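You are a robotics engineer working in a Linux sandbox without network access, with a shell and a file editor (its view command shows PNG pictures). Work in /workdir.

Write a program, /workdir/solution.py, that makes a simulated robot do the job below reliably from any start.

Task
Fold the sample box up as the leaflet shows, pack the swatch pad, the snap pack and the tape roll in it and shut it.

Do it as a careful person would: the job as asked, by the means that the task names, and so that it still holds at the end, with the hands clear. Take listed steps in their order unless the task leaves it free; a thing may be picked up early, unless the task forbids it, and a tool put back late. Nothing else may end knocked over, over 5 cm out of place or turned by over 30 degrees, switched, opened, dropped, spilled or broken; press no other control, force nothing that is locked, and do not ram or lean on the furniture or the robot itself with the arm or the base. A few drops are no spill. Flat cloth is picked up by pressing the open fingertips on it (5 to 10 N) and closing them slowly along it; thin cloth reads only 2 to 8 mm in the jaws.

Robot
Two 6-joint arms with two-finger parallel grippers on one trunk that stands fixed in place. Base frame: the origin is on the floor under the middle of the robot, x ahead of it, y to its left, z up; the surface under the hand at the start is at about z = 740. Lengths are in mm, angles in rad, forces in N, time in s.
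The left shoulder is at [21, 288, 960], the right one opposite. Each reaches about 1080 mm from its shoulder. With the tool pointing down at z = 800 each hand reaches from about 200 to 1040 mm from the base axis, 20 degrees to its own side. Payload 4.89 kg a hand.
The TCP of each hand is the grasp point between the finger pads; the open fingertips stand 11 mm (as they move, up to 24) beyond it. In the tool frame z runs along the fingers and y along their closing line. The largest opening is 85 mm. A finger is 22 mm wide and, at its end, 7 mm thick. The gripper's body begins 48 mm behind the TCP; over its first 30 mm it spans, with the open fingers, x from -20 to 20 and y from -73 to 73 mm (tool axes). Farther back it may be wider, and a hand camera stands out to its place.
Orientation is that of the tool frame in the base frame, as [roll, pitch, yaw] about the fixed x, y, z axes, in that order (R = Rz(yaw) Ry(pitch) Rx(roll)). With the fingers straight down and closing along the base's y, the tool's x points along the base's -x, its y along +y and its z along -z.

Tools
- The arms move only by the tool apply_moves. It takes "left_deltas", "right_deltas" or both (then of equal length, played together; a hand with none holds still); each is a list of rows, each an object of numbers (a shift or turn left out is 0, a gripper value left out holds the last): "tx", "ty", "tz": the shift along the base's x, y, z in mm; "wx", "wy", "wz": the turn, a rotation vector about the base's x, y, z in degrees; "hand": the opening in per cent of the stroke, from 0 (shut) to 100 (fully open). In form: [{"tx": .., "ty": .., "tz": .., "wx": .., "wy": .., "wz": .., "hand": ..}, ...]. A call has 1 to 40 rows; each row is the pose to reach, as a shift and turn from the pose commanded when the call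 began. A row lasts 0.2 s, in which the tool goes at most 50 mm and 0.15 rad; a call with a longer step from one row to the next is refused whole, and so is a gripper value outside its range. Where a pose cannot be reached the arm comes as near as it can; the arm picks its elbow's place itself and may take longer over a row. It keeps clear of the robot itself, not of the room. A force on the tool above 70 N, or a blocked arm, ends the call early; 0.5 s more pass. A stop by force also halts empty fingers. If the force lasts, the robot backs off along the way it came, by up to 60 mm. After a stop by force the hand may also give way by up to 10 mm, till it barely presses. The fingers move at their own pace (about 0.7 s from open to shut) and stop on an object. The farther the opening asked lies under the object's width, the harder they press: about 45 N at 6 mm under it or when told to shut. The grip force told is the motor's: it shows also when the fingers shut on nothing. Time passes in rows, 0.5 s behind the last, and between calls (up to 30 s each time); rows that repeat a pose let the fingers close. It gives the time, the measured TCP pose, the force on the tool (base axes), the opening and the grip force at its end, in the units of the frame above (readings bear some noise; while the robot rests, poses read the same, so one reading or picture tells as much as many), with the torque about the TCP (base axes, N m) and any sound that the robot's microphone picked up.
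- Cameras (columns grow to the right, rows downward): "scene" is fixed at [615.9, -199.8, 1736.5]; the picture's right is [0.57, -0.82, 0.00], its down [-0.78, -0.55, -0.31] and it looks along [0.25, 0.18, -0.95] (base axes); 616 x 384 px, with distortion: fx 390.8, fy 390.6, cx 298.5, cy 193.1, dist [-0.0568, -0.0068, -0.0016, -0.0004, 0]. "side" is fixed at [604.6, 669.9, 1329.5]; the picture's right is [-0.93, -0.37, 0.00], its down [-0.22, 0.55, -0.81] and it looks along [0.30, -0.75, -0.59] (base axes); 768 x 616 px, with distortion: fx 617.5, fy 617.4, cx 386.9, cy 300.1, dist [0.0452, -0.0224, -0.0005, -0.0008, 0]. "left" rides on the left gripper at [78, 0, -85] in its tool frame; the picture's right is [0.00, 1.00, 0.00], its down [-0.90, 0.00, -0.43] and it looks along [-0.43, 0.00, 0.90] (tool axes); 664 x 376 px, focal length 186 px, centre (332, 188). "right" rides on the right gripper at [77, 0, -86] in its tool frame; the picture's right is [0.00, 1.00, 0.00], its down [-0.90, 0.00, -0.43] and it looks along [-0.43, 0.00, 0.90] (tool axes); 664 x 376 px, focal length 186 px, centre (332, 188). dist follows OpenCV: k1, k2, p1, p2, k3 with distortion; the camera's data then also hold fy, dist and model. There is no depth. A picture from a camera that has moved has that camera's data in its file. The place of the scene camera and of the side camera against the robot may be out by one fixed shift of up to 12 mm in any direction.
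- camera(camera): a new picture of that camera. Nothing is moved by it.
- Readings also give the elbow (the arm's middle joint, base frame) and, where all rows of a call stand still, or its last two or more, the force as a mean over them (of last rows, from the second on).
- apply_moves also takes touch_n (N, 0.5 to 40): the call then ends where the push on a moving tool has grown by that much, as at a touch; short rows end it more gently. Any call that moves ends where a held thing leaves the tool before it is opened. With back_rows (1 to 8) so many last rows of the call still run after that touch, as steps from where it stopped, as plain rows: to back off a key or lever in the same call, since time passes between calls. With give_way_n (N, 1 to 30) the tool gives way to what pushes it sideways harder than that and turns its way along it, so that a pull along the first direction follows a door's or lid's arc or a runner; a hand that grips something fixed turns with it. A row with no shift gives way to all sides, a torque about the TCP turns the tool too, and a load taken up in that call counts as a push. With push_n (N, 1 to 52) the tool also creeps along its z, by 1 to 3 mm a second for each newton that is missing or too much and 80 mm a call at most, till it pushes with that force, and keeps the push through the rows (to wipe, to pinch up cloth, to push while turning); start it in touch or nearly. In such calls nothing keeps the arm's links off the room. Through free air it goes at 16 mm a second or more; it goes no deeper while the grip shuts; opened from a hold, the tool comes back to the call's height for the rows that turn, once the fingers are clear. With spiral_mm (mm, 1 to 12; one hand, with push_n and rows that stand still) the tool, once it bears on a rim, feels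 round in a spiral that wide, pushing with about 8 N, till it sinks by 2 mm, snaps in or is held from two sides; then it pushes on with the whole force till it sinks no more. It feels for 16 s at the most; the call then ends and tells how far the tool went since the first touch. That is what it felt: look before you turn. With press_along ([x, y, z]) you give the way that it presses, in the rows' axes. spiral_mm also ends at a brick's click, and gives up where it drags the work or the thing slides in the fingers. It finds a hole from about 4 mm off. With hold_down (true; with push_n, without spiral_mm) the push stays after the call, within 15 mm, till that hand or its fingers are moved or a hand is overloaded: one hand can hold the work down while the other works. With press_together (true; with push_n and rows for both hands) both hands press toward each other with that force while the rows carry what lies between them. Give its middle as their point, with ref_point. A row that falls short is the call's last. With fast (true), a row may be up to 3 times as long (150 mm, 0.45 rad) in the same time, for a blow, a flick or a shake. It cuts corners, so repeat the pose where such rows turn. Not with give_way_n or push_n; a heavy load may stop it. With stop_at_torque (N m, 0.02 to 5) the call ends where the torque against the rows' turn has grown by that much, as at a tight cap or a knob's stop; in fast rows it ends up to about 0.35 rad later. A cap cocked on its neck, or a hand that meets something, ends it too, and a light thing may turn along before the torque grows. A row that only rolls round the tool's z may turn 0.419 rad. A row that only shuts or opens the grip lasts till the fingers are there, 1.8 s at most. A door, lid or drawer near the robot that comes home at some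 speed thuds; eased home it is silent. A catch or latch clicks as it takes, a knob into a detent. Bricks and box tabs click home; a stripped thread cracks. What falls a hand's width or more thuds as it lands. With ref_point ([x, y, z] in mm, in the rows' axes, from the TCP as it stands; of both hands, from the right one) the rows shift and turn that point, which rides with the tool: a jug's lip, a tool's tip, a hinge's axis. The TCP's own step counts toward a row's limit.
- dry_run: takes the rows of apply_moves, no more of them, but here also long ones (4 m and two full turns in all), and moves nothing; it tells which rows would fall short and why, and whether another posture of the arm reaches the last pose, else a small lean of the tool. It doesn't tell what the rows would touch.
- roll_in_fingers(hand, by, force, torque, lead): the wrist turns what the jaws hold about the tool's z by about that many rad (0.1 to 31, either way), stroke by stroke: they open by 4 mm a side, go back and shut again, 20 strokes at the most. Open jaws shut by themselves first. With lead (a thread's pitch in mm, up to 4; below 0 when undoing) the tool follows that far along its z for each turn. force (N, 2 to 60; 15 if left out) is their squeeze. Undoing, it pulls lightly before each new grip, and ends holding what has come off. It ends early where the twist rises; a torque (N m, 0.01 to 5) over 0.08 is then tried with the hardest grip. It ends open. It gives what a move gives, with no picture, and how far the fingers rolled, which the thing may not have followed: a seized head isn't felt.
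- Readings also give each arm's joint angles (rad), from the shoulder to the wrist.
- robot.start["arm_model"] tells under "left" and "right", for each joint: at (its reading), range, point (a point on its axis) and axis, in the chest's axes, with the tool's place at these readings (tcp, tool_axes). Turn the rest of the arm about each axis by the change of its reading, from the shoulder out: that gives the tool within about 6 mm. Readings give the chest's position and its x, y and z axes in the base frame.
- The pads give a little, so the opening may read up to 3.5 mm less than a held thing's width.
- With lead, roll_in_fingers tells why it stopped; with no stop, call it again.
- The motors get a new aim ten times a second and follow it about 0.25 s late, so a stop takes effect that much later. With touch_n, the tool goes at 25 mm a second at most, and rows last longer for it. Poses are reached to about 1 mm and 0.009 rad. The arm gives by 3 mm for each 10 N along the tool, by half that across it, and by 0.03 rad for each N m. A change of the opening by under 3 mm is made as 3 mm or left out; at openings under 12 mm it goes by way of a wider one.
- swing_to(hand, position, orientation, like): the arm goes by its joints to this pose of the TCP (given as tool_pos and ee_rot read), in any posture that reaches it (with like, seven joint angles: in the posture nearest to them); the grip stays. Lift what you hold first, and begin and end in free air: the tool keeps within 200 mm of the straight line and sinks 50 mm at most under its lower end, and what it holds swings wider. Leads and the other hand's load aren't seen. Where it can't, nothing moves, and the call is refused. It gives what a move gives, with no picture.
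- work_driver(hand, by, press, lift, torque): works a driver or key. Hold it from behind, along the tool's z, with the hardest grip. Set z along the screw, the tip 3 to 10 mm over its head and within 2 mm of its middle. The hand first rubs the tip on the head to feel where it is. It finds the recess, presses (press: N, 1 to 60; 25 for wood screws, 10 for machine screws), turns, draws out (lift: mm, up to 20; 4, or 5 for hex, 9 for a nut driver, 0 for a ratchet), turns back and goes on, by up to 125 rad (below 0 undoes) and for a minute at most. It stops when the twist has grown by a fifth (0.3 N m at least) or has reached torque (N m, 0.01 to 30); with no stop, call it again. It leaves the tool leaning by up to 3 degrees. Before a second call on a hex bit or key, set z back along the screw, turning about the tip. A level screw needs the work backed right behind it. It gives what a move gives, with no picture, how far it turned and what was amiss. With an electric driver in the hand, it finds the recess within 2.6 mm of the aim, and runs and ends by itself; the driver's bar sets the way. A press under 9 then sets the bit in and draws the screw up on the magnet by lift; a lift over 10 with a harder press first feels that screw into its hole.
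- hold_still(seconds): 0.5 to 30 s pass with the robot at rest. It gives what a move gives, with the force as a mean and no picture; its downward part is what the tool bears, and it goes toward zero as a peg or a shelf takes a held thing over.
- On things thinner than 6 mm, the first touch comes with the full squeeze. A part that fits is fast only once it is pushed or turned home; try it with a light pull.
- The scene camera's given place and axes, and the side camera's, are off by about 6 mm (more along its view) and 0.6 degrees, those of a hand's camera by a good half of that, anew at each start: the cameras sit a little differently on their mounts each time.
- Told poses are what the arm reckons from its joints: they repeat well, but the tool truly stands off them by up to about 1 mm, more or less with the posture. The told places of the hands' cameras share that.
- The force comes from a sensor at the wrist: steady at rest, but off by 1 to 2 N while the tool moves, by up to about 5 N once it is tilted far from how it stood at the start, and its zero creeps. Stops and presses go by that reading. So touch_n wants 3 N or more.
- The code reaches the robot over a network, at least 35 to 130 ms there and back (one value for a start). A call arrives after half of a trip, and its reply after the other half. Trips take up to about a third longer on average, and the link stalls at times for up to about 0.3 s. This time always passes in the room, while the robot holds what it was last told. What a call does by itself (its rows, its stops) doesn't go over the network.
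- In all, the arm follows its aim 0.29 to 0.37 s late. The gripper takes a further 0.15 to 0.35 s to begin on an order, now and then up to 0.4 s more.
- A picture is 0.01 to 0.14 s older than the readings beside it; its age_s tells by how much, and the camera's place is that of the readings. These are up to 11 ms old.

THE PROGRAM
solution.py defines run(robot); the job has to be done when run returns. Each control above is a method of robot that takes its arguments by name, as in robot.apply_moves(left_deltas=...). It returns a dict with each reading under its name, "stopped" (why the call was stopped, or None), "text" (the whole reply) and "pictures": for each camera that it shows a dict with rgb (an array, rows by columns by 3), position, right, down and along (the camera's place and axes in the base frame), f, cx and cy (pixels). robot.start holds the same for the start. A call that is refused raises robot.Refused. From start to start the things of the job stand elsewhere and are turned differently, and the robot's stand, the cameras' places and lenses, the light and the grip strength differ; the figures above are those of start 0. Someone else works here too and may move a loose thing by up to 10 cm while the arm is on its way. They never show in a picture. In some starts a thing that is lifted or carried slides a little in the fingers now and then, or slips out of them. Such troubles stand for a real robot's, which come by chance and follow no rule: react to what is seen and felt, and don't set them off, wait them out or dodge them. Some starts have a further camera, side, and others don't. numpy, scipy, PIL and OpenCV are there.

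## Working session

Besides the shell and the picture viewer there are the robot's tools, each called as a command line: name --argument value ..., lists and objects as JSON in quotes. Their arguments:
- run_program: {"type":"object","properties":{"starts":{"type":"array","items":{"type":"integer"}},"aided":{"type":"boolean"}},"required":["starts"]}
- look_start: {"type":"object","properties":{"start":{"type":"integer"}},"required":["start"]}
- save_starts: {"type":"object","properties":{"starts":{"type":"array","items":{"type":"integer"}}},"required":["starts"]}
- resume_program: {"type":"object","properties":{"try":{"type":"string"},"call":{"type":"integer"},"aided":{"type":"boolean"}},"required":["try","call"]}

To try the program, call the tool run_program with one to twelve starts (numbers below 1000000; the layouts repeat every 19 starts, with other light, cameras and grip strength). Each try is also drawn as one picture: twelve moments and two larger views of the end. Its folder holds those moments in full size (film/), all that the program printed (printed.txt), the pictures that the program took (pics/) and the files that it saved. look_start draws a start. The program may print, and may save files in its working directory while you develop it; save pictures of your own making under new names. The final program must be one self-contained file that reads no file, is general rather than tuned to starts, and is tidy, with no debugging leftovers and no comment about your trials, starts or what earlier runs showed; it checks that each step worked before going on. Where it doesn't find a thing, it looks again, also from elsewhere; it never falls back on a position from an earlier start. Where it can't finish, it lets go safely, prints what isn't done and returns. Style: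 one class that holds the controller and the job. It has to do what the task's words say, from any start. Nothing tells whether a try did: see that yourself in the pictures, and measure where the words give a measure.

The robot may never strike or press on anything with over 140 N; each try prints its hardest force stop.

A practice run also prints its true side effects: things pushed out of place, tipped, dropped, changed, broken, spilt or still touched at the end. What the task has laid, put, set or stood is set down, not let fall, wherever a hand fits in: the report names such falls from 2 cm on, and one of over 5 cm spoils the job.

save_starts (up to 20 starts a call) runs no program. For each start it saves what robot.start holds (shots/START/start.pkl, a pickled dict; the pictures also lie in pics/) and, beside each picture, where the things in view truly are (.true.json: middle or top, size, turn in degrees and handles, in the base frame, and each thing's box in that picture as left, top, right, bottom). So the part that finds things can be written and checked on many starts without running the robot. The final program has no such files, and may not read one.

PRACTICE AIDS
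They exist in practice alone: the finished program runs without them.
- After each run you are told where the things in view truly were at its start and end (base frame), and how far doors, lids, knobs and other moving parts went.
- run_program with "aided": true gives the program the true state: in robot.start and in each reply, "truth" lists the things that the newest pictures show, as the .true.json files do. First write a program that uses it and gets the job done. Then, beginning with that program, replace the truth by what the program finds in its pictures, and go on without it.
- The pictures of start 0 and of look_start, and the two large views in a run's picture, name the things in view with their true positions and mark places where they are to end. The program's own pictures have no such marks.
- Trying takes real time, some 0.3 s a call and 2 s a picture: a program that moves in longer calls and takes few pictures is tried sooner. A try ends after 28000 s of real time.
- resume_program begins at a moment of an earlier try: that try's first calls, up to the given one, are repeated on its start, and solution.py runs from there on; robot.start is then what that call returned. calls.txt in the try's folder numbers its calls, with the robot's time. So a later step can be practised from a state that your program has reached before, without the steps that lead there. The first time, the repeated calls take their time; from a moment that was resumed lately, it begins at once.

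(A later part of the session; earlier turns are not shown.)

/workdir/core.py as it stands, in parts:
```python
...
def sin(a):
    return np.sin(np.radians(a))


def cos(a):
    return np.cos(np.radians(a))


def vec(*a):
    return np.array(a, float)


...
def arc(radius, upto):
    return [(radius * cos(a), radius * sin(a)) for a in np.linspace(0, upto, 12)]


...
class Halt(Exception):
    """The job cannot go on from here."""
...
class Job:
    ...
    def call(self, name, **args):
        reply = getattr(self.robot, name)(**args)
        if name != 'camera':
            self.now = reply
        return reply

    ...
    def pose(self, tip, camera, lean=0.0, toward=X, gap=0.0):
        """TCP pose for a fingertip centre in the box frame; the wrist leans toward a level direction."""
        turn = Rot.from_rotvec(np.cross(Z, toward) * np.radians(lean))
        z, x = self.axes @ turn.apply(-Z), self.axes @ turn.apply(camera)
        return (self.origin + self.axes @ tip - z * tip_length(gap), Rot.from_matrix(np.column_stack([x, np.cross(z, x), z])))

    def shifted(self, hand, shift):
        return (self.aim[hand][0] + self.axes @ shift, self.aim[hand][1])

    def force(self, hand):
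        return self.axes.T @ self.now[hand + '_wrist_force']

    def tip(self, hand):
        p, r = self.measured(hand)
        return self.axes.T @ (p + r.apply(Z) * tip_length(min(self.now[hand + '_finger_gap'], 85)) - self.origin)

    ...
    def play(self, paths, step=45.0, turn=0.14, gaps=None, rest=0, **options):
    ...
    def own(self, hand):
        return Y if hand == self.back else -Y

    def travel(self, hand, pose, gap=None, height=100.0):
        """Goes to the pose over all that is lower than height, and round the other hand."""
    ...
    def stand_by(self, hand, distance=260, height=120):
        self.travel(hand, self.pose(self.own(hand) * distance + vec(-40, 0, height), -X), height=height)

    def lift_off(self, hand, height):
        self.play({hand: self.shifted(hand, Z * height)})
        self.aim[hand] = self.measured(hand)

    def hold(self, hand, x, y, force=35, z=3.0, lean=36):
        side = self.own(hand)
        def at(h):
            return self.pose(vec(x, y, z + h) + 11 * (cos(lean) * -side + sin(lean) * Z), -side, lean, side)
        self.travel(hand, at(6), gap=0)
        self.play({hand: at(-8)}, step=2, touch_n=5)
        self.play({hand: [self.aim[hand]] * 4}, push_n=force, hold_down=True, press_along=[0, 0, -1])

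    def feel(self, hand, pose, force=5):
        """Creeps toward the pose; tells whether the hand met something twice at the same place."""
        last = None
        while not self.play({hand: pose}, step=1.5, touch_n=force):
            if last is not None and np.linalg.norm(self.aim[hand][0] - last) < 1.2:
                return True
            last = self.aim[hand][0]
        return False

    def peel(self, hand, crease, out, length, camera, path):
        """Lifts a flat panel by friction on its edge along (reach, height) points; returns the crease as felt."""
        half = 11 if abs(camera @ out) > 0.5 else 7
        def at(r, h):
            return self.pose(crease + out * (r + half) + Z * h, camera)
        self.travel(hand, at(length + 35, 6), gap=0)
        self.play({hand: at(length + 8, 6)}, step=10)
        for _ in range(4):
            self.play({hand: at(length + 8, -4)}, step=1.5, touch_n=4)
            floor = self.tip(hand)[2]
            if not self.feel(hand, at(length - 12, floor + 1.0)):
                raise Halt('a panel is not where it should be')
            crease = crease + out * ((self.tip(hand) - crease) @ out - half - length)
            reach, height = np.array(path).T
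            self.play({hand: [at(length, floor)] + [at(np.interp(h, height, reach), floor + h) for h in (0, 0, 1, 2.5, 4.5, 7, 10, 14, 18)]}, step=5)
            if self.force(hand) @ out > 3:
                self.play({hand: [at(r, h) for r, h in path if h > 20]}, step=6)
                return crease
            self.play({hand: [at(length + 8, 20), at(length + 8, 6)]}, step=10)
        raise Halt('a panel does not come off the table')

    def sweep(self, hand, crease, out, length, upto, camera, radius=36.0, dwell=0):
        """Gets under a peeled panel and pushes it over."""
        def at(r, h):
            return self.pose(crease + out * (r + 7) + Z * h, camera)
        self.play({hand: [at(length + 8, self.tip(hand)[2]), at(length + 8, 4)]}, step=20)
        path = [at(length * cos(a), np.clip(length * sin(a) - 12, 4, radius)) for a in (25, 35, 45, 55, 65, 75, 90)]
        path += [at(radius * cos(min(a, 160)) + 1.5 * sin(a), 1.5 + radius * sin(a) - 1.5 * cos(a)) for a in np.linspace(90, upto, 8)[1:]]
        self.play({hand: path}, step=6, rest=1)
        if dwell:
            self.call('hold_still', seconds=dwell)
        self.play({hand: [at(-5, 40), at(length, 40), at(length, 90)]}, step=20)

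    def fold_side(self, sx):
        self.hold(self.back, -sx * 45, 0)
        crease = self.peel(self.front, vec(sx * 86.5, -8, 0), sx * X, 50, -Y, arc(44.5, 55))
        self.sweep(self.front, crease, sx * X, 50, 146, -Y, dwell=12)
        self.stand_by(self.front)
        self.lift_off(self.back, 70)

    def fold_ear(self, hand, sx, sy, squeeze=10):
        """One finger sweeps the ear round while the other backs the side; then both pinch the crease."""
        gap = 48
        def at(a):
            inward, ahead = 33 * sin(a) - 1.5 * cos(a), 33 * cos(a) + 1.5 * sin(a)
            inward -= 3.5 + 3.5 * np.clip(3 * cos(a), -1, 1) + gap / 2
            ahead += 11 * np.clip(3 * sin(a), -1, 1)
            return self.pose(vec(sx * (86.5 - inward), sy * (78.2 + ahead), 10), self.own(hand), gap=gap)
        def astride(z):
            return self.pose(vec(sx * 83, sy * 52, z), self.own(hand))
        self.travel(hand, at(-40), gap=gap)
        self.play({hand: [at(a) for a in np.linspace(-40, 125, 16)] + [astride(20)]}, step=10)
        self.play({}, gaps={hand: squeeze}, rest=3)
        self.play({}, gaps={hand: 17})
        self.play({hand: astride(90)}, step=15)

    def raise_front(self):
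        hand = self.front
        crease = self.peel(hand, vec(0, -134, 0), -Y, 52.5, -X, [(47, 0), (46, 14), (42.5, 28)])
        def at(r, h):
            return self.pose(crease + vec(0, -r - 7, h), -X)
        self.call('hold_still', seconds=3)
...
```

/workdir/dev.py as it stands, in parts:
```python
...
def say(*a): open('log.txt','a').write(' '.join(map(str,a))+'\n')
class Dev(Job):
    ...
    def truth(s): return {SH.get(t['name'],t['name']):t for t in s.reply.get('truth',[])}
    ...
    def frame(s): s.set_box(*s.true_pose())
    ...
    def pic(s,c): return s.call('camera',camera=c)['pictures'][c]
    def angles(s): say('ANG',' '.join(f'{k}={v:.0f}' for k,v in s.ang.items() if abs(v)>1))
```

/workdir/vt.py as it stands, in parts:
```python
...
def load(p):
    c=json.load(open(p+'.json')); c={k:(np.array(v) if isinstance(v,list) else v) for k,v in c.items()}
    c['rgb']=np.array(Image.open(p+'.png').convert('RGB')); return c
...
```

```bash
cd /workdir && cat dev.py && echo ------- && cat seq2.py && echo ------- && cat solution.py && echo ------ && cat mock.py && cat L FL sheet.py vt.py
```

```text
import numpy as np, pickle
from core import *
np.set_printoptions(precision=1, suppress=True, linewidth=200)
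SH={'sample box '+k:v for k,v in {'left side':'Ls','right side':'Rs','left front ear':'Lfe','right front ear':'Rfe','front wall':'FW','wall top':'WT','inner wall':'IW','left back ear':'Lbe','right back ear':'Rbe','back wall':'BW','lid':'Lid','left lid wing':'Lw','right lid wing':'Rw','lid flap':'Flap'}.items()}
PIV={'Ls':(-86.5,0),'Rs':(86.5,0),'FW':(0,-81.5),'BW':(0,81.5)}
def say(*a): open('log.txt','a').write(' '.join(map(str,a))+'\n')
class Dev(Job):
    def __init__(s, robot):
        super().__init__(robot); s.reply=robot.start; s.n=0; s.last={}; s.ang={}; s.quiet=False
    def arm_model(s): return s.robot.start.get('arm_model') or pickle.load(open('/workdir/shots/0/start.pkl','rb'))['arm_model']
    def truth(s): return {SH.get(t['name'],t['name']):t for t in s.reply.get('truth',[])}
    def true_pose(s):
        T=s.truth(); b=T['sample box']; A=[(0,0)]; B=[b['centre'][:2]]
        pv=dict(PIV)
        if 'BW' in T and abs(T['BW']['now'])<2:
            pv['Lid']=(0,132.6)
            if 'Lid' in T and abs(T['Lid']['now'])<2: pv.update(Flap=(0,285.7),Lw=(-82,209.3),Rw=(82,209.3))
        if 'FW' in T and abs(T['FW']['now'])<2: pv['WT']=(0,-132.6)
        for k,v in pv.items():
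            if k in T: A.append(v); B.append(T[k]['pivot'][:2])
        A=np.array(A)@[1,1j]; B=np.array(B)@[1,1j]
        q=np.sum((B-B.mean())*np.conj(A-A.mean()))+3000*np.exp(1j*np.radians(b['yaw'])); q/=abs(q); o=B.mean()-q*A.mean()
        return o.real,o.imag,np.degrees(np.angle(q))
    def frame(s): s.set_box(*s.true_pose())
    def call(s,name,**args):
        o=s.reply=super().call(name,**args); s.n+=1
        t=f'{s.n:3d} '+(name[:4]+args.get('camera','') if name!='apply_moves' else '')
        if hasattr(s,'axes'):
            for h in HANDS:
                if h+'_deltas' in args or np.linalg.norm(o.get(h+'_wrist_force',0))>4:
                    t+=f" {h[0] if h+'_deltas' not in args else h[0].upper()}{s.tip(h).round(1) if getattr(s,'fine',0) else s.tip(h).round().astype(int)}F{s.force(h).round().astype(int)}"+(f"g{o[h+'_finger_gap']:.0f}" if o[h+'_finger_gap']>1 else '')
            T=s.truth()
            if 'sample box' in T:
                x,y,a=s.true_pose(); e=s.axes.T@(vec(x,y,s.table)-s.origin); da=(a-np.degrees(np.arctan2(-s.axes[0,1],s.axes[1,1]))+180)%360-180
                if max(abs(e[0]),abs(e[1]),abs(da)*2)>1.5: t+=f' box({e[0]:.0f},{e[1]:.0f},{da:.1f})'
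                if T['sample box']['tilt']: t+=f" tilt{T['sample box']['tilt']}"
            for k,x in T.items():
                if 'now' in x:
                    s.ang[k]=x['now']
                    if abs(x['now']-s.last.get(k,0))>1.5: t+=f" {k}={x['now']:.0f}"; s.last[k]=x['now']
        if getattr(s,'least',99)<15: t+=f' clear={s.least:.0f}'
        if o['stopped']: t+=' STOP '+('touch' if 'as much as was asked' in o['stopped'] else o['stopped'])
        for k in o:
            if k.startswith(('left_','right_','chest','text','stopped','time_s','truth','pictures','taken')) or 'allow a turn' in k: continue
            t+=f' [{k}: {o[k]}]'
        open('full.txt','a').write(' '.join(t.split()).replace('[ ','[')+'\n')
        if not s.quiet or '[' in t.split('F[')[-1] or ' STOP s' in t: say(' '.join(t.split()).replace('[ ','['))
        return o
    def pic(s,c): return s.call('camera',camera=c)['pictures'][c]
    def angles(s): say('ANG',' '.join(f'{k}={v:.0f}' for k,v in s.ang.items() if abs(v)>1))
-------
import sys; sys.path.insert(0,'/workdir')
from dev import *
def run(robot):
    d=Dev(robot); d.frame(); F,B=d.front,d.back
    d.quiet=True
    d.stand_by(F)
    for sx in (-1,1): d.fold_side(sx); d.frame()
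    d.angles()
    d.hold(B,0,55,force=35)
    for sx in (1,-1): d.fold_ear(F,sx,-1); d.frame()
    d.angles()
    d.raise_front(); d.frame(); d.angles()
    def at(y,z,lean,g): return d.pose(vec(0,y+g/2*cos(lean),z+g/2*sin(lean)),-X,lean,-Y,g)
    d.travel(F,at(-180,20,50,85),gap=85,height=130)
    d.play({F:[at(-135,13,50,85)]},step=10)
    d.quiet=False
    d.play({F:[at(y,z,50,85) for y,z in ((-116,17),(-101,32),(-90,37),(-83,38))]},step=6)
    for g in (70,55,40): d.play({F:at(-83,38,50,g)},gaps={F:g},step=3)
    for l in (30,15): d.play({F:at(-83,38,l,40)},turn=.07)
    d.play({F:at(-83,38,15,32)},gaps={F:32},step=3)
    d.play({F:at(-83,38,0,32)},turn=.07)
    for z in (28,18): d.play({F:at(-83,z,0,32)},step=4)
    for g in (22,14): d.play({F:at(-83,14,0,g)},gaps={F:g},step=2)
    d.play({F:at(-78,12,0,0)},gaps={F:6},step=2,rest=3)
    d.play({},gaps={F:40}); d.pic(B); d.angles()
-------
import sys; sys.path.insert(0,'/workdir')
from dev import *
def run(robot):
    d=Dev(robot); d.frame(); F,B=d.front,d.back
    d.quiet=True
    for name,cam,half,lean,g in (('narrow',-X,11,0,0),('narrow-3',-X,11,-3,0),('shell',-Y,7,0,0),('shell-15',-Y,7,-15,0),('pad',-Y,-20,9,40)):
        def at(r,h): return d.pose(vec(-86.5-r-half*cos(lean),0,h-half*sin(lean)),cam,lean,-X,g)
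        d.travel(F,at(62,6),gap=g,height=30)
        d.play({F:at(62,-6)},step=1.5,touch_n=4)
        fl=d.aim[F][0][2]-at(0,0)[0][2]; res=[]
        for h in (0.5,1.2,1.9,2.6):
            d.play({F:[at(56,fl+h),at(45,fl+h)]},step=2,rest=2); res.append(d.force(F)[[0,2]].round())
            d.play({F:at(56,fl+h)},step=5)
        say(name,round(fl,1),*res)
------
import numpy as np, pickle, core
from core import *
np.set_printoptions(precision=1, suppress=True, linewidth=200)
class Mock:
    class Refused(Exception): pass
    def __init__(s,n=0):
        s.start=pickle.load(open(f'/workdir/shots/{n}/start.pkl','rb')); s.now={k:v for k,v in s.start.items() if k not in('pictures','arm_model')}
        s.arms={h:Arm(s.start['arm_model'][h],np.array(s.start['chest position'])) for h in HANDS}; s.t=0; s.calls=0
    def apply_moves(s,**a):
        o=dict(s.now); s.calls+=1
        for h in HANDS:
            if h+'_deltas' not in a: continue
            p0=np.array(o[h+'_tool_pos']); r0=Rot.from_euler('xyz',o[h+'_ee_rot']); q7=np.array(o[h+'_joint angles']); q=q7[s.arms[h].used]
            for r in a[h+'_deltas']:
                p=p0+[r['tx'],r['ty'],r['tz']]; R=Rot.from_rotvec([r['wx'],r['wy'],r['wz']],degrees=True)*r0
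                q=s.arms[h].solve((p,R),q)
                if 'hand' in r: o[h+'_finger_gap']=r['hand']*.85
            q7[s.arms[h].used]=q; o[h+'_joint angles']=q7; o[h+'_tool_pos']=p; o[h+'_ee_rot']=R.as_euler('xyz'); n=len(a[h+'_deltas'])
        s.t+=n*.2+.6; s.now=o; return o
class MJob(Job):
    worst=99
    def objection(s,rows,gaps):
        r=super().objection(rows,gaps); return r
    def call(s,name,**a):
        s.worst=min(s.worst,s.least); return super().call(name,**a)
    def pair(s,poses,gaps={}):
        b={}
        for h in HANDS:
            A=s.arms[h]; q=A.at.copy()
            rows=Job.rows(s,{h:[(poses[h][0],UPRIGHT),poses[h]]},45,.14)[h]
            q=np.array(s.now[h+'_joint angles'])[A.used]
            for r in rows:
                q=A.solve(r,q)
                if q is None: return 'reach '+h
            b[h]=A.spheres(q,gaps.get(h,0))
        a,c=b['left'],b['right']; D=np.linalg.norm(a[:,None,:3]-c[None,:,:3],axis=2)-a[:,None,3]-c[None,:,3]
        i,j=np.unravel_index(D.argmin(),D.shape); f=lambda p:(s.axes.T@(p[:3]-s.origin)).round()
        return round(D.min()),int(i),f(a[i]),int(j),f(c[j])
#!/bin/bash
r=$(ls -dt /workdir/runs/*${1}* | head -1); echo $r; cat $r/log.txt; tail -5 $r/printed.txt | cut -c1-200
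#!/bin/bash
# FL from to [run]
r=$(ls -dt /workdir/runs/*${3}* | head -1); sed 's/ [lr]\[[^]]*\]F\[[^]]*\]//' $r/full.txt | sed -n "$1,$2p" | cut -c1-170
import sys,glob,os
from PIL import Image, ImageDraw
# usage: sheet.py [run] [pattern] [crop x0,y0,x1,y1] [cols] [width]
runs=sorted(glob.glob('/workdir/runs/*'),key=os.path.getmtime)
a=sys.argv[1:]+['']*5
run=[r for r in runs if a[0] in os.path.basename(r)][-1]
fs=[]
for p in (a[1] or '*').split(','): fs+=sorted(glob.glob(f'{run}/pics/{p}.png'))
fs=[f for f in fs if '/000_' not in f]
cols=int(a[3] or 3); w=int(a[4] or 500)
ims=[]
for f in fs:
    im=Image.open(f).convert('RGB')
    if a[2]: im=im.crop(tuple(map(int,a[2].split(','))))
    im=im.resize((w,int(w*im.size[1]/im.size[0])),Image.LANCZOS); ImageDraw.Draw(im).text((3,3),os.path.basename(f),fill=(255,0,0)); ims.append(im)
h=max(i.size[1] for i in ims); cols=min(cols,len(ims))
W=Image.new('RGB',(cols*w,h*((len(ims)+cols-1)//cols)))
for j,im in enumerate(ims): W.paste(im,((j%cols)*w,(j//cols)*h))
W.save('/workdir/v/a.png'); print(run,len(ims),W.size)
import numpy as np, cv2, json
from PIL import Image
def load(p):
    c=json.load(open(p+'.json')); c={k:(np.array(v) if isinstance(v,list) else v) for k,v in c.items()}
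    c['rgb']=np.array(Image.open(p+'.png').convert('RGB')); return c
def proj(c,P):
    d=np.asarray(P,float)-c['position']; z=d@c['along']; x=d@c['right']/z; y=d@c['down']/z
    if 'dist' in c:
        k1,k2,p1,p2,k3=c['dist']; r2=x*x+y*y; g=1+k1*r2+k2*r2*r2+k3*r2**3
        x,y=x*g+2*p1*x*y+p2*(r2+2*x*x), y*g+p1*(r2+2*y*y)+2*p2*x*y
    return np.stack([c['cx']+c['f']*x,c['cy']+c.get('fy',c['f'])*y],-1)
def rect(c,o,yaw,xr,yr,s=3,z=743):
    a=np.radians(yaw); ex=np.array([np.cos(a),np.sin(a),0]); ey=np.array([-np.sin(a),np.cos(a),0])
    X,Y=np.meshgrid(np.arange(xr[0],xr[1],1/s),np.arange(yr[0],yr[1],1/s),indexing='ij')
    P=np.array([o[0],o[1],z])+X[...,None]*ex+Y[...,None]*ey
    uv=proj(c,P).astype(np.float32)
    return cv2.remap(c['rgb'],uv[...,0],uv[...,1],cv2.INTER_CUBIC)
```

View /workdir/start0/pics/000_side.png

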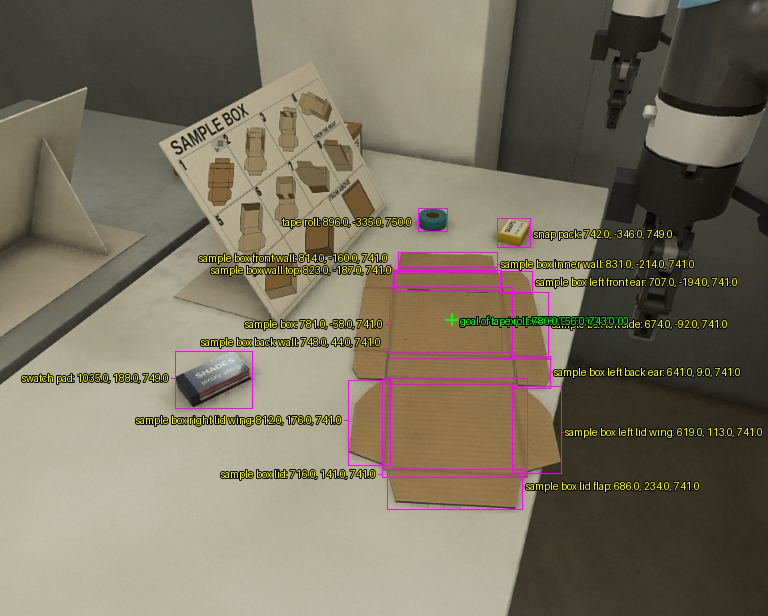

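```bash
cd /workdir && cat shots/5/pics/000_scene.true.json | python3 -c "
import json,sys
d=json.load(sys.stdin)
d=d if isinstance(d,list) else d.get('things',d)
for t in d: print(t)
" | cut -c1-420; ls runs | tail -5
```

```text
{'name': 'sample box', 'centre': [711.0, -153.0, 741.0], 'size': [173.0, 163.0, 3.0], 'yaw': 1.0, 'tilt': 0, 'foot_top_z': [740.0, 743.0], 'box': [276, 210, 360, 296]}
{'name': 'swatch pad', 'centre': [892.0, 331.0, 749.0], 'size': [84.0, 48.0, 19.0], 'yaw': 13.0, 'tilt': 0, 'foot_top_z': [740.0, 759.0], 'box': [173, 110, 199, 142]}
{'name': 'sample box inside', 'top': [710.0, -151.0, 743.0], 'size': [146.0, 126.0], 'yaw': 1.0}
{'name': 'snap pack', 'centre': [946.0, -335.0, 749.0], 'size': [62.0, 44.0, 19.0], 'yaw': -39.0, 'tilt': 0, 'foot_top_z': [740.0, 759.0], 'box': [401, 184, 432, 210]}
{'name': 'tape roll', 'centre': [912.0, -209.0, 750.0], 'size': [54.0, 51.0, 20.0], 'yaw': 45.0, 'tilt': 0, 'foot_top_z': [740.0, 760.0], 'box': [357, 179, 378, 201]}
{'name': 'sample box inner wall', 'centre': [713.0, -317.0, 741.0], 'handles': [[713.0, -334.0, 741.0]], 'moves': 'turns', 'axis': [-1.0, -0.01, 0.0], 'pivot': [713.0, -292.0, 741.0], 'now': -0.0, 'shut_open': [90.0, 0.0], 'box': [359, 242, 399, 311]}
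{'name': 'sample box left front ear', 'centre': [600.0, -262.0, 741.0], 'handles': [[611.0, -284.0, 741.0]], 'moves': 'turns', 'axis': [-1.0, -0.01, 0.0], 'pivot': [599.0, -232.0, 741.0], 'now': -0.0, 'shut_open': [90.0, 0.0], 'box': [328, 296, 358, 321]}
{'name': 'sample box wall top', 'centre': [712.0, -289.0, 741.0], 'moves': 'turns', 'axis': [-1.0, -0.01, 0.0], 'pivot': [712.0, -285.0, 741.0], 'now': -0.0, 'shut_open': [90.0, 0.0], 'box': [357, 242, 382, 304]}
{'name': 'sample box front wall', 'centre': [712.0, -260.0, 741.0], 'moves': 'turns', 'axis': [-1.0, -0.01, 0.0], 'pivot': [712.0, -234.0, 741.0], 'now': -0.0, 'shut_open': [90.0, 0.0], 'box': [336, 233, 380, 305]}
{'name': 'sample box lid flap', 'centre': [706.0, 154.0, 741.0], 'handles': [[706.0, 168.0, 741.0]], 'moves': 'turns', 'axis': [1.0, 0.01, 0.0], 'pivot': [706.0, 133.0, 741.0], 'now': 0.0, 'shut_open': [90.0, 0.0], 'box': [193, 183, 231, 236]}
{'name': 'sample box lid', 'centre': [707.0, 57.0, 741.0], 'moves': 'turns', 'axis': [1.0, 0.01, 0.0], 'pivot': [709.0, -20.0, 741.0], 'now': 0.0, 'shut_open': [90.0, 0.0], 'box': [205, 183, 283, 261]}
{'name': 'sample box left lid wing', 'centre': [606.0, 58.0, 741.0], 'handles': [[590.0, 70.0, 741.0]], 'moves': 'turns', 'axis': [-0.01, 1.0, 0.0], 'pivot': [625.0, 56.0, 741.0], 'now': 0.0, 'shut_open': [90.0, 0.0], 'box': [206, 240, 256, 269]}
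{'name': 'sample box left side', 'centre': [598.0, -154.0, 741.0], 'moves': 'turns', 'axis': [-0.01, 1.0, 0.0], 'pivot': [624.0, -154.0, 741.0], 'now': 0.0, 'shut_open': [90.0, 0.0], 'box': [269, 271, 336, 315]}
{'name': 'sample box right front ear', 'centre': [824.0, -258.0, 741.0], 'handles': [[820.0, -281.0, 741.0]], 'moves': 'turns', 'axis': [-1.0, -0.01, 0.0], 'pivot': [824.0, -229.0, 741.0], 'now': -0.0, 'shut_open': [90.0, 0.0], 'box': [360, 215, 386, 240]}
{'name': 'sample box right lid wing', 'centre': [809.0, 61.0, 741.0], 'handles': [[824.0, 73.0, 741.0]], 'moves': 'turns', 'axis': [0.01, -1.0, 0.0], 'pivot': [789.0, 58.0, 741.0], 'now': 0.0, 'shut_open': [90.0, 0.0], 'box': [235, 173, 283, 203]}
{'name': 'sample box back wall', 'centre': [709.0, -45.0, 741.0], 'moves': 'turns', 'axis': [1.0, 0.01, 0.0], 'pivot': [709.0, -71.0, 741.0], 'now': -0.0, 'shut_open': [90.0, 0.0], 'box': [258, 203, 302, 271]}
026_start5
027_start5
028_start5
029_start5
030_start5
```

```bash
cd /workdir && python3 - <<'E'
s=open('core.py').read()
a=s.index("    def sweep(self"); 
s=s[:a]+'''    def sweep(self, hand, crease, out, length, upto, camera, radius=36.0, dwell=0):
        """Gets under a peeled panel and pushes it over."""
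        half = 11 if abs(camera @ out) > 0.5 else 7
        def at(r, h):
            return self.pose(crease + out * (r + half) + Z * h, camera)
        height = self.tip(hand)[2]
        self.play({hand: self.shifted(hand, out * (length + 32 - (self.tip(hand) - crease) @ out))}, step=15)
        self.play({hand: [at(length + 25, height), at(length + 8, 4)]}, step=20)
        path = [at(length * cos(a), np.clip(length * sin(a) - 12, 4, radius)) for a in (25, 35, 45, 55, 65, 75, 90)]
        path += [at(radius * cos(min(a, 160)) + 1.5 * sin(a), 1.5 + radius * sin(a) - 1.5 * cos(a)) for a in np.linspace(90, upto, 8)[1:]]
        self.play({hand: path}, step=6, rest=1)
        if dwell:
            self.call('hold_still', seconds=dwell)
        self.play({hand: [at(-5, 40), at(length, 40)]}, step=20)

    def fold_side(self, sx):
        self.hold(self.back, -sx * 45, 0)
        crease = self.peel(self.front, vec(sx * 86.5, -8, 0), sx * X, 50, -X, arc(44.5, 55))
        self.sweep(self.front, crease, sx * X, 50, 146, -Y, dwell=12)
        self.stand_by(self.front)
        self.lift_off(self.back, 70)

    def fold_ear(self, hand, sx, sy, upto=150):
        """Sweeps the ear round, touching it low down so that the side keeps its lean."""
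        def at(a):
            radius, lean, height = (np.interp(a, [70, 125], v) for v in ([44, 38], [22, 0], [9, 20]))
            inward = radius * sin(a) - 1.5 * cos(a) - 7 * np.clip(3 * cos(a), -1, 1)
            ahead = radius * cos(a) + 1.5 * sin(a) + 11 * np.clip(3 * sin(a), -1, 1)
            return self.pose(vec(sx * (86.5 - inward), sy * (78.2 + ahead), height), self.own(hand), lean, sx * X)
        self.travel(hand, at(-30), gap=0)
        self.play({hand: [at(a) for a in np.linspace(-30, 70, 8)]}, step=10)
        self.play({hand: [at(a) for a in np.linspace(70, upto, 8)]}, step=10)
        self.call('hold_still', seconds=10)
        self.play({hand: [at(a) for a in np.linspace(upto, 75, 6)]}, step=15)

    def raise_front(self):
        hand = self.front
        crease = self.peel(hand, vec(0, -134, 0), -Y, 52.5, -Y, [(47, 0), (46, 14), (42.5, 28)])
        def at(r, h):
            return self.pose(crease + vec(0, -r - 11, h), -Y)
        for p in ((37, 36), (29, 43), (20, 48)):
            self.play({hand: [at(*p)]}, step=3)
        self.sweep(hand, crease, -Y, 52.5, 125, -Y, radius=28)
        self.peel(hand, vec(0, -81.5, 0), -Y, 52.6, -Y, arc(47, 72))
        self.play({hand: self.shifted(hand, -50 * Y)}, step=10)

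    def nudge_side(self, hand, sx, y, upto=88):
        def at(x, z=35):
            return self.pose(vec(sx * (x + 7), y, z), self.own(hand))
        self.travel(hand, at(130), gap=0, height=80)
        self.play({hand: [at(88 + 50 * cos(upto))]}, step=10, rest=1)
        self.play({hand: [at(115), at(115, 80)]}, step=20)
'''
open('core.py','w').write(s)
E
cat > solution.py <<'E'
import sys; sys.path.insert(0,'/workdir')
from dev import *
def run(robot):
    d=Dev(robot); d.frame(); F,B=d.front,d.back
    d.quiet=True
    d.stand_by(F)
    for sx in (-1,1): d.fold_side(sx); d.frame()
    d.angles()
    d.hold(B,0,55,force=35)
    d.quiet=False
    for sx in (1,-1): d.fold_ear(F,sx,-1); d.frame(); d.angles(); d.nudge_side(F,sx,-40)
    d.angles()
    d.raise_front(); d.frame(); d.angles()
E
```

```text
(no output)
```

run_program --starts '[5]' --aided true

```text
start 5: the program ran to its end; ended at 239 s after 101 calls; force stops 0; side effects: trim box is still touched; picture: runs/031_start5/film.png
truly, at the start (base frame, mm): sample box middle [711.0, -153.0, 741.0], turned 1.0 degrees; swatch pad middle [892.0, 331.0, 749.0], turned 13.0 degrees; sample box inside top [710.0, -151.0, 743.0], turned 1.0 degrees; snap pack middle [946.0, -335.0, 749.0], turned -39.0 degrees; tape roll middle [912.0, -209.0, 750.0], turned 45.0 degrees; sample box inner wall middle [713.0, -317.0, 741.0], turned to -0.0 degrees (shut 90.0, open 0.0); sample box left front ear middle [600.0, -262.0, 741.0], turned to -0.0 degrees (shut 90.0, open 0.0); sample box wall top middle [712.0, -289.0, 741.0], turned to -0.0 degrees (shut 90.0, open 0.0); sample box front wall middle [712.0, -260.0, 741.0], turned to -0.0 degrees (shut 90.0, open 0.0); sample box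 lid flap middle [706.0, 154.0, 741.0], turned to 0.0 degrees (shut 90.0, open 0.0); sample box lid middle [707.0, 57.0, 741.0], turned to 0.0 degrees (shut 90.0, open 0.0); sample box left lid wing middle [606.0, 58.0, 741.0], turned to 0.0 degrees (shut 90.0, open 0.0); sample box left side middle [598.0, -154.0, 741.0], turned to 0.0 degrees (shut 90.0, open 0.0); sample box right front ear middle [824.0, -258.0, 741.0], turned to -0.0 degrees (shut 90.0, open 0.0); sample box right lid wing middle [809.0, 61.0, 741.0], turned to 0.0 degrees (shut 90.0, open 0.0); sample box back wall middle [709.0, -45.0, 741.0], turned to -0.0 degrees (shut 90.0, open 0.0)
truly, at the end (base frame, mm): sample box middle [715.0, -152.0, 741.0], turned 0.0 degrees; swatch pad middle [892.0, 331.0, 749.0], turned 13.0 degrees; sample box inside top [715.0, -150.0, 743.0], turned 0.0 degrees; snap pack middle [946.0, -335.0, 749.0], turned -39.0 degrees; tape roll middle [912.0, -209.0, 750.0], turned 45.0 degrees; sample box inner wall middle [716.0, -276.0, 802.0], turned to 4.1 degrees (shut 90.0, open 0.0); sample box wall top middle [716.0, -276.0, 774.0], turned to 51.8 degrees (shut 90.0, open 0.0); sample box back wall middle [715.0, -45.0, 741.0], turned to 0.0 degrees (shut 90.0, open 0.0); sample box front wall middle [716.0, -255.0, 756.0], turned to 34.2 degrees (shut 90.0, open 0.0); sample box right back ear middle [806.0, -45.0, 767.0], turned to -0.8 degrees (shut 90.0, open 0.0); sample box right front ear middle [778.0, -232.0, 771.0], turned to 85.3 degrees (shut 90.0, open 0.0); sample box right side middle [806.0, -151.0, 767.0], turned to 81.3 degrees (shut 90.0, open 0.0); sample box left back ear middle [603.0, -46.0, 742.0], turned to 0.0 degrees (shut 90.0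, open 0.0); sample box left side middle [603.0, -153.0, 742.0], turned to 1.9 degrees (shut 90.0, open 0.0); sample box left front ear middle [604.0, -260.0, 742.0], turned to 0.0 degrees (shut 90.0, open 0.0); sample box lid middle [714.0, 57.0, 742.0], turned to -0.0 degrees (shut 90.0, open 0.0)
truly, parts that move: sample box inner wall turns from 90 (shut) to 0 (open) degrees: -0 at the start, -0 to 15.8 on the way, 4.1 at the end; sample box left front ear turns from 90 (shut) to 0 (open) degrees: -0 at the start, -0 to -0 on the way, 0 at the end; sample box wall top turns from 90 (shut) to 0 (open) degrees: -0 at the start, -0 to 103.7 on the way, 51.8 at the end; sample box front wall turns from 90 (shut) to 0 (open) degrees: -0 at the start, -0 to 73.8 on the way, 34.2 at the end; sample box lid flap turns from 90 (shut) to 0 (open) degrees: 0 at the start, 0 to 0 on the way, 0 at the end; sample box lid turns from 90 (shut) to 0 (open) degrees: 0 at the start, 0 to 0 on the way, -0 at the end; sample box left lid wing turns from 90 (shut) to 0 (open) degrees: 0 at the start, 0 to 0 on the way, 0 at the end; sample box left side turns from 90 (shut) to 0 (open) degrees: 0 at the start, 0 to 17.5 on the way, 1.9 at the end
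```

```bash
cd /workdir && ./L | sed 's/ [lr]\[[^]]*\]F\[[^]]*\]//'
```

```text
/workdir/runs/031_start5
ANG Ls=2 Rs=81
53 R[116 -104 101]F[0 0 0]
54 R[116 -104 8]F[0 0 0]
55 R[53 -106 8]F[0 -1 0] Rfe=70 Rs=84
56 R[59 -57 20]F[-1 0 0] Rfe=144 Rs=74
57 hold
58 R[50 -101 10]F[0 0 0] Rfe=86
ANG Rfe=86 Ls=2 Rs=72
59 R[49 -101 81]F[0 0 0]
60 R[137 -40 80]F[0 0 0]
61 R[137 -40 35]F[0 0 0]
62 R[98 -40 35]F[8 1 -2] Rs=92
63 R[121 -40 79]F[0 0 0] Rs=82
64 R[122 -40 99]F[1 0 -1]
65 R[-117 -104 101]F[0 0 0]
66 R[-117 -105 8]F[0 -1 0]
67 R[-54 -105 9]F[0 -1 0]
68 R[-60 -57 19]F[0 0 0]
69 hold
70 R[-51 -102 10]F[0 0 0]
ANG Rfe=85 Ls=2 Rs=82
71 R[-51 -102 81]F[0 0 0]
72 R[-138 -40 80]F[0 0 0]
73 R[-138 -40 34]F[0 0 0]
74 R[-98 -40 35]F[0 0 0]
75 R[-123 -40 80]F[1 0 0]
ANG Rfe=85 Ls=2 Rs=82
76 R[-123 -41 100]F[0 0 -1]
77 R[-1 -232 100]F[0 0 0]
78 R[-1 -232 5]F[1 0 0]
79 R[0 -205 5]F[0 0 1]
80 R[0 -206 0]F[1 0 2] STOP touch
81 R[0 -199 0]F[-1 -3 1] STOP touch
82 R[-1 -199 0]F[1 -3 0] STOP touch
83 R[0 -196 18]F[-2 -13 2] IW=8 WT=8 FW=2
84 R[0 -192 29]F[-1 -11 3] IW=12 WT=12 FW=4
85 R[0 -186 38]F[0 -9 3] IW=15 WT=23
86 R[0 -177 44]F[0 -6 3] WT=38 FW=0
87 R[0 -168 51]F[0 -5 4] WT=50
88 R[0 -219 48]F[0 1 0] IW=2 WT=20
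89 R[0 -207 4]F[0 0 0]
90 R[0 -133 26]F[0 -6 2] IW=11 WT=104 FW=9
91 R[0 -199 40]F[0 1 0] IW=4 WT=51 FW=1
92 R[0 -198 100]F[0 0 0]
93 R[0 -180 100]F[0 0 0]
94 R[1 -180 6]F[0 1 0]
95 R[0 -153 6]F[0 -1 1] IW=7 WT=78
96 R[0 -153 0]F[0 0 2] STOP touch
97 R[0 -144 0]F[-1 -2 0] WT=86 STOP touch
98 R[0 -144 1]F[-1 -2 1] FW=3 STOP touch
99 R[0 -139 18]F[0 -12 2] IW=4 WT=69 FW=23
100 R[0 -107 44]F[-1 -2 0] WT=52 FW=74
101 R[-1 -156 44]F[0 0 0] FW=34
ANG IW=4 WT=52 FW=34 Rfe=85 Ls=2 Rs=81
```

```bash
cd /workdir && ./FL 3 42
```

```text
3 L[45 -8 16]F[-2 2 1]
4 L[45 -9 9]F[-1 2 2] STOP touch
5 L[45 -9 9]F[-10 4 34]
6 R[-184 -7 100]F[0 0 0]
7 R[-183 -8 6]F[0 0 0]
8 R[-156 -8 6]F[-1 0 0]
9 R[-156 -8 0]F[0 1 2] STOP touch
10 R[-148 -8 1]F[0 0 0] STOP touch
11 R[-148 -8 0]F[-2 0 0] STOP touch
12 R[-138 -8 19]F[0 0 0] box(3,-0,0.1)
13 R[-156 -8 7]F[0 0 0] box(3,-0,0.1)
14 R[-156 -8 0]F[0 -1 2] box(3,-0,0.1) STOP touch
15 R[-146 -8 0]F[-3 -1 1] box(3,-0,0.1) STOP touch
16 R[-146 -8 0]F[0 0 0] box(3,-0,0.1) STOP touch
17 R[-142 -9 16]F[-15 -1 0] box(4,-0,0.2) Ls=18
18 R[-121 -9 36]F[0 0 0] box(4,-0,0.1) Ls=2
19 R[-167 -9 36]F[0 0 0] box(4,-0,0.1)
20 R[-150 -9 4]F[0 0 0] box(4,-0,0.2)
21 R[-62 -9 23]F[0 0 0] box(4,-0,0.2)
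22 hold box(4,-0,0.2)
23 R[-141 -9 40]F[0 0 0] box(4,-0,0.2)
24 R[-142 -9 119]F[0 0 0] box(4,-0,0.2)
25 R[-40 -261 120]F[0 0 1] box(4,-0,0.2)
26 L[45 -9 58]F[-1 2 1] box(3,0,0.1)
27 L[42 -9 105]F[-1 1 0]
28 L[-45 -8 105]F[-1 1 0]
29 L[-45 -9 16]F[-1 2 0]
30 L[-45 -8 9]F[-1 2 1] STOP touch
31 L[-45 -8 9]F[-9 5 33]
32 R[182 -8 100]F[0 0 0]
33 R[183 -8 6]F[0 0 0]
34 R[156 -9 7]F[0 0 0]
35 R[155 -8 0]F[-1 0 1] STOP touch
36 R[148 -9 1]F[2 0 1] STOP touch
37 R[148 -9 1]F[3 0 0] STOP touch
38 R[144 -9 20]F[17 -1 2] Rs=23
39 R[128 -9 42]F[11 -1 9] Rs=54
40 R[165 -7 36]F[0 0 0] Rs=24
41 R[152 -8 4]F[0 0 0]
42 R[67 -9 26]F[3 0 6] Rs=136 Rfe=-3 Rbe=-3 clear=15
```

```bash
cd /workdir && python3 - <<'E'
s=open('core.py').read()
a=s.index("    def hold(self"); b=s.index("    def feel(self")
s=s[:a]+'''    def hold(self, hand, x, y, against, force=35, z=3.0, lean=36):
        """Pins the card to the table, braced against a push in the given direction."""
        side = self.own(hand)
        def at(h):
            return self.pose(vec(x, y, z + h) + 11 * (cos(lean) * -side + sin(lean) * Z), -side, lean, side)
        self.travel(hand, at(6), gap=0)
        self.play({hand: at(-8)}, step=2, touch_n=5)
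        self.play({hand: [self.aim[hand]] * 4}, push_n=force, hold_down=True, press_along=[0, 0, -1])
        shift = np.clip(-0.25 * (6 * against - self.force(hand)), -5, 5) * (1, 1, 0)
        self.play({hand: self.shifted(hand, shift)}, step=1.5, rest=2, push_n=force, hold_down=True, press_along=[0, 0, -1])

'''+s[b:]
a=s.index("            reach, height = np.array(path).T"); b=s.index("    def sweep(self")
s=s[:a]+'''            reach, height = np.array(path).T
            self.play({hand: [at(length, floor)] + [at(np.interp(h, height, reach), floor + h) for h in [0, 0, 1, *np.arange(2.5, height[-1], 2.5)]]}, step=5)
            if self.force(hand) @ out > 1.5:
                return crease
            self.play({hand: [at(length + 8, height[-1]), at(length + 8, 6)]}, step=10)
        raise Halt('a panel does not come off the table')

'''+s[b:]
s=s.replace("self.hold(self.back, -sx * 45, 0)","self.hold(self.back, -sx * 45, 0, -sx * X)")
open('core.py','w').write(s)
E
cat > solution.py <<'E'
import sys; sys.path.insert(0,'/workdir')
from dev import *
def run(robot):
    d=Dev(robot); d.frame(); F,B=d.front,d.back
    d.quiet=True
    d.stand_by(F)
    for sx in (-1,1): d.fold_side(sx); d.frame()
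    d.angles()
    d.hold(B,0,55,Y)
    for sx in (1,-1): d.fold_ear(F,sx,-1); d.frame(); d.nudge_side(F,sx,-40)
    d.angles()
    d.raise_front(); d.frame(); d.angles()
    def at(y,z,lean,g): return d.pose(vec(0,y+g/2*cos(lean),z+g/2*sin(lean)),-X,lean,-Y,g)
    d.travel(F,at(-180,20,50,85),gap=85,height=130)
    d.play({F:[at(-135,13,50,85)]},step=10)
    d.quiet=False
    d.play({F:[at(y,z,50,85) for y,z in ((-116,17),(-101,32),(-90,37),(-83,38))]},step=6)
    for g in (70,55,40): d.play({F:at(-83,38,50,g)},gaps={F:g},step=3)
    for l in (30,15): d.play({F:at(-83,38,l,40)},turn=.07)
    d.play({F:at(-83,38,15,32)},gaps={F:32},step=3)
    d.play({F:at(-83,38,0,32)},turn=.07)
    for z in (28,18): d.play({F:at(-83,z,0,32)},step=4)
    for g in (22,14): d.play({F:at(-83,14,0,g)},gaps={F:g},step=2)
    d.play({F:at(-78,12,0,0)},gaps={F:6},step=2,rest=3)
    d.play({},gaps={F:40}); d.pic(B); d.angles()
E
```

```text
(no output)
```

run_program --starts '[5]' --aided true

```text
start 5: the program crashed; ended at 236 s after 98 calls; force stops 0; side effects: trim box is still touched; picture: runs/032_start5/film.png
truly, at the start (base frame, mm): sample box middle [711.0, -153.0, 741.0], turned 1.0 degrees; swatch pad middle [892.0, 331.0, 749.0], turned 13.0 degrees; sample box inside top [710.0, -151.0, 743.0], turned 1.0 degrees; snap pack middle [946.0, -335.0, 749.0], turned -39.0 degrees; tape roll middle [912.0, -209.0, 750.0], turned 45.0 degrees; sample box inner wall middle [713.0, -317.0, 741.0], turned to -0.0 degrees (shut 90.0, open 0.0); sample box left front ear middle [600.0, -262.0, 741.0], turned to -0.0 degrees (shut 90.0, open 0.0); sample box wall top middle [712.0, -289.0, 741.0], turned to -0.0 degrees (shut 90.0, open 0.0);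 sample box front wall middle [712.0, -260.0, 741.0], turned to -0.0 degrees (shut 90.0, open 0.0); sample box lid flap middle [706.0, 154.0, 741.0], turned to 0.0 degrees (shut 90.0, open 0.0); sample box lid middle [707.0, 57.0, 741.0], turned to 0.0 degrees (shut 90.0, open 0.0); sample box left lid wing middle [606.0, 58.0, 741.0], turned to 0.0 degrees (shut 90.0, open 0.0); sample box left side middle [598.0, -154.0, 741.0], turned to 0.0 degrees (shut 90.0, open 0.0); sample box right front ear middle [824.0, -258.0, 741.0], turned to -0.0 degrees (shut 90.0, open 0.0); sample box right lid wing middle [809.0, 61.0, 741.0], turned to 0.0 degrees (shut 90.0, open 0.0); sample box back wall middle [709.0, -45.0, 741.0], turned to -0.0 degrees (shut 90.0, open 0.0)
truly, at the end (base frame, mm): sample box middle [710.0, -151.0, 741.0], turned 0.0 degrees; swatch pad middle [892.0, 331.0, 749.0], turned 13.0 degrees; sample box inside top [710.0, -149.0, 743.0], turned 0.0 degrees; snap pack middle [946.0, -335.0, 749.0], turned -39.0 degrees; tape roll middle [912.0, -209.0, 750.0], turned 45.0 degrees; sample box wall top middle [711.0, -287.0, 742.0], turned to -0.2 degrees (shut 90.0, open 0.0); sample box front wall middle [710.0, -258.0, 742.0], turned to 0.0 degrees (shut 90.0, open 0.0); sample box inner wall middle [711.0, -315.0, 741.0], turned to 0.2 degrees (shut 90.0, open 0.0); sample box back wall middle [709.0, -43.0, 741.0], turned to 0.0 degrees (shut 90.0, open 0.0); sample box left front ear middle [649.0, -231.0, 771.0], turned to 85.6 degrees (shut 90.0, open 0.0); sample box right front ear middle [772.0, -230.0, 771.0], turned to 86.3 degrees (shut 90.0, open 0.0); sample box left back ear middle [619.0, -44.0, 767.0], turned to -0.7 degrees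 (shut 90.0, open 0.0); sample box right back ear middle [800.0, -43.0, 767.0], turned to -0.8 degrees (shut 90.0, open 0.0); sample box left side middle [620.0, -151.0, 767.0], turned to 82.2 degrees (shut 90.0, open 0.0); sample box right side middle [800.0, -150.0, 767.0], turned to 81.6 degrees (shut 90.0, open 0.0); sample box lid middle [709.0, 59.0, 742.0], turned to -0.0 degrees (shut 90.0, open 0.0)
truly, parts that move: sample box inner wall turns from 90 (shut) to 0 (open) degrees: -0 at the start, -0.3 to 11.3 on the way, 0.2 at the end; sample box left front ear turns from 90 (shut) to 0 (open) degrees: -0 at the start, -7.1 to 144.7 on the way, 85.6 at the end; sample box wall top turns from 90 (shut) to 0 (open) degrees: -0 at the start, -0.4 to 11.8 on the way, -0.2 at the end; sample box front wall turns from 90 (shut) to 0 (open) degrees: -0 at the start, -0 to 4.8 on the way, 0 at the end; sample box lid flap turns from 90 (shut) to 0 (open) degrees: 0 at the start, 0 to 0 on the way, 0 at the end; sample box lid turns from 90 (shut) to 0 (open) degrees: 0 at the start, 0 to 0 on the way, -0 at the end; sample box left lid wing turns from 90 (shut) to 0 (open) degrees: 0 at the start, 0 to 0 on the way, 0 at the end; sample box left side turns from 90 (shut) to 0 (open) degrees: 0 at the start, 0 to 138 on the way, 82.2 at the end
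Traceback (most recent call last):
  File "solution.py", line 12, in run
    d.raise_front(); d.frame(); d.angles()
    ~~~~~~~~~~~~~^^
  File "/workdir/core.py", line 305, in raise_front
    self.peel(hand, vec(0, -81.5, 0), -Y, 52.6, -Y, arc(47, 72))
    ~~~~~~~~~^^^^^^^^^^^^^^^^^^^^^^^^^^^^^^^^^^^^^^^^^^^^^^^^^^^
  File "/workdir/core.py", line 253, in peel
    raise Halt('a panel is not where it should be')
core.Halt: a panel is not where it should be
```

```bash
cd /workdir && ./FL 5 16;  ./L | sed 's/ [lr]\[[^]]*\]F\[[^]]*\]//'
```

```text
5 L[45 -9 9]F[-10 4 33]
6 L[45 -9 9]F[0 1 34]
7 R[-183 -8 100]F[0 0 0]
8 R[-183 -8 6]F[0 0 0]
9 R[-155 -9 6]F[0 0 0]
10 R[-155 -8 0]F[0 -1 2] STOP touch
11 R[-155 -8 0]F[-1 0 2] STOP touch
12 R[-149 -8 0]F[0 0 0] STOP touch
13 R[-149 -8 0]F[0 -1 2] STOP touch
14 R[-132 -8 38]F[-18 -2 12] Ls=48
15 R[-165 -8 34]F[1 0 0] Ls=20
16 R[-153 -8 3]F[0 0 0]
/workdir/runs/032_start5
ANG Ls=82 Rs=81
ANG Lfe=86 Rfe=86 Ls=82 Rs=82
    self.peel(hand, vec(0, -81.5, 0), -Y, 52.6, -Y, arc(47, 72))
    ~~~~~~~~~^^^^^^^^^^^^^^^^^^^^^^^^^^^^^^^^^^^^^^^^^^^^^^^^^^^
  File "/workdir/core.py", line 253, in peel
    raise Halt('a panel is not where it should be')
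core.Halt: a panel is not where it should be
```

```bash
cd /workdir && ./FL 26 36;  ./FL 45 48; ./FL 76 98
```

```text
26 L[-45 -9 9]F[-1 2 2] STOP touch
27 L[-45 -9 9]F[-9 6 33]
28 L[-45 -9 9]F[-8 3 36]
29 R[182 -7 101]F[0 0 0]
30 R[182 -7 6]F[0 0 0]
31 R[156 -8 6]F[0 0 0]
32 R[156 -7 0]F[1 0 1] STOP touch
33 R[148 -8 0]F[3 0 0] STOP touch
34 R[149 -8 0]F[3 0 0] STOP touch
35 R[125 -7 35]F[0 0 0]
36 R[156 -7 6]F[0 0 1]
45 R[144 -7 40]F[0 0 0] Rs=81 Rfe=-1 Rbe=-1
46 R[144 -7 120]F[0 0 0]
47 R[-40 -260 119]F[0 0 0]
48 L[-46 -7 60]F[-1 1 0]
76 R[-99 -39 34]F[-7 -1 1] Ls=92
77 R[-122 -40 79]F[0 0 0] Ls=82
78 R[-122 -39 99]F[0 1 0]
79 R[-1 -232 100]F[0 0 0]
80 R[0 -231 6]F[0 0 0]
81 R[0 -204 5]F[0 0 0]
82 R[-1 -205 0]F[0 0 1] STOP touch
83 R[0 -199 0]F[-1 -2 1] STOP touch
84 R[0 -199 0]F[-1 -2 0] STOP touch
85 R[0 -193 29]F[-1 -10 2] IW=11 WT=12 FW=5
86 R[0 -184 36]F[0 0 0] IW=-0 WT=-0 FW=1
87 R[0 -175 43]F[-1 0 0]
88 R[0 -166 48]F[0 0 0]
89 R[0 -220 48]F[0 0 0]
90 R[0 -207 4]F[0 0 0]
91 R[0 -132 26]F[0 0 0]
92 R[0 -199 40]F[0 1 0]
93 R[0 -199 101]F[0 0 -1]
94 R[0 -180 101]F[0 0 0]
95 R[0 -180 6]F[0 1 0]
96 R[0 -153 6]F[-1 0 0]
97 R[0 -153 3]F[0 0 2] STOP touch
98 R[0 -133 4]F[0 0 0]
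```

```bash
cd /workdir && cp solution.py seq3.py && cat > solution.py <<'E'
import sys; sys.path.insert(0,'/workdir')
from dev import *
def run(robot):
    d=Dev(robot); d.frame(); F,B=d.front,d.back
    d.quiet=True
    sx=1; out=sx*X; crease=vec(sx*86.5,-8,0)
    def at(r,h): return d.pose(crease+out*(r+11)+Z*h,-X)
    def st():
        a=d.truth()['Rs']['now']; t=d.tip(F); f=d.force(F)
        return f'z{t[2]:.1f}/s{t[2]-50*sin(a):.1f}/F{f[0]:.0f},{f[2]:.1f}'
    d.travel(F,at(58,6),gap=0)
    for pre,step in ((5.5,1),(5.5,2.5),(3,1),(3,2.5),(8,1),(8,2.5),(5.5,5)):
        d.play({F:at(58,-4)},step=1.5,touch_n=4); fl=d.tip(F)[2]
        d.feel(F,at(38,fl+1)); e=(d.tip(F)-crease)@out-11
        r=[f'fl{fl:.1f} e{e:.1f}']
        d.play({F:at(e,fl)}); r.append(st())
        d.play({F:at(e-pre,fl)},step=5); r.append(st())
        d.play({F:at(e-pre,fl+5)},step=step); r.append(st())
        d.play({F:at(e-pre-1,fl+10)},step=step); r.append(st())
        d.call('hold_still',seconds=2); r.append(st())
        d.play({F:[at(58,10),at(58,6)]},step=5)
        say(pre,step,*r,d.truth()['Rs']['now'])
E
```

```text
(no output)
```

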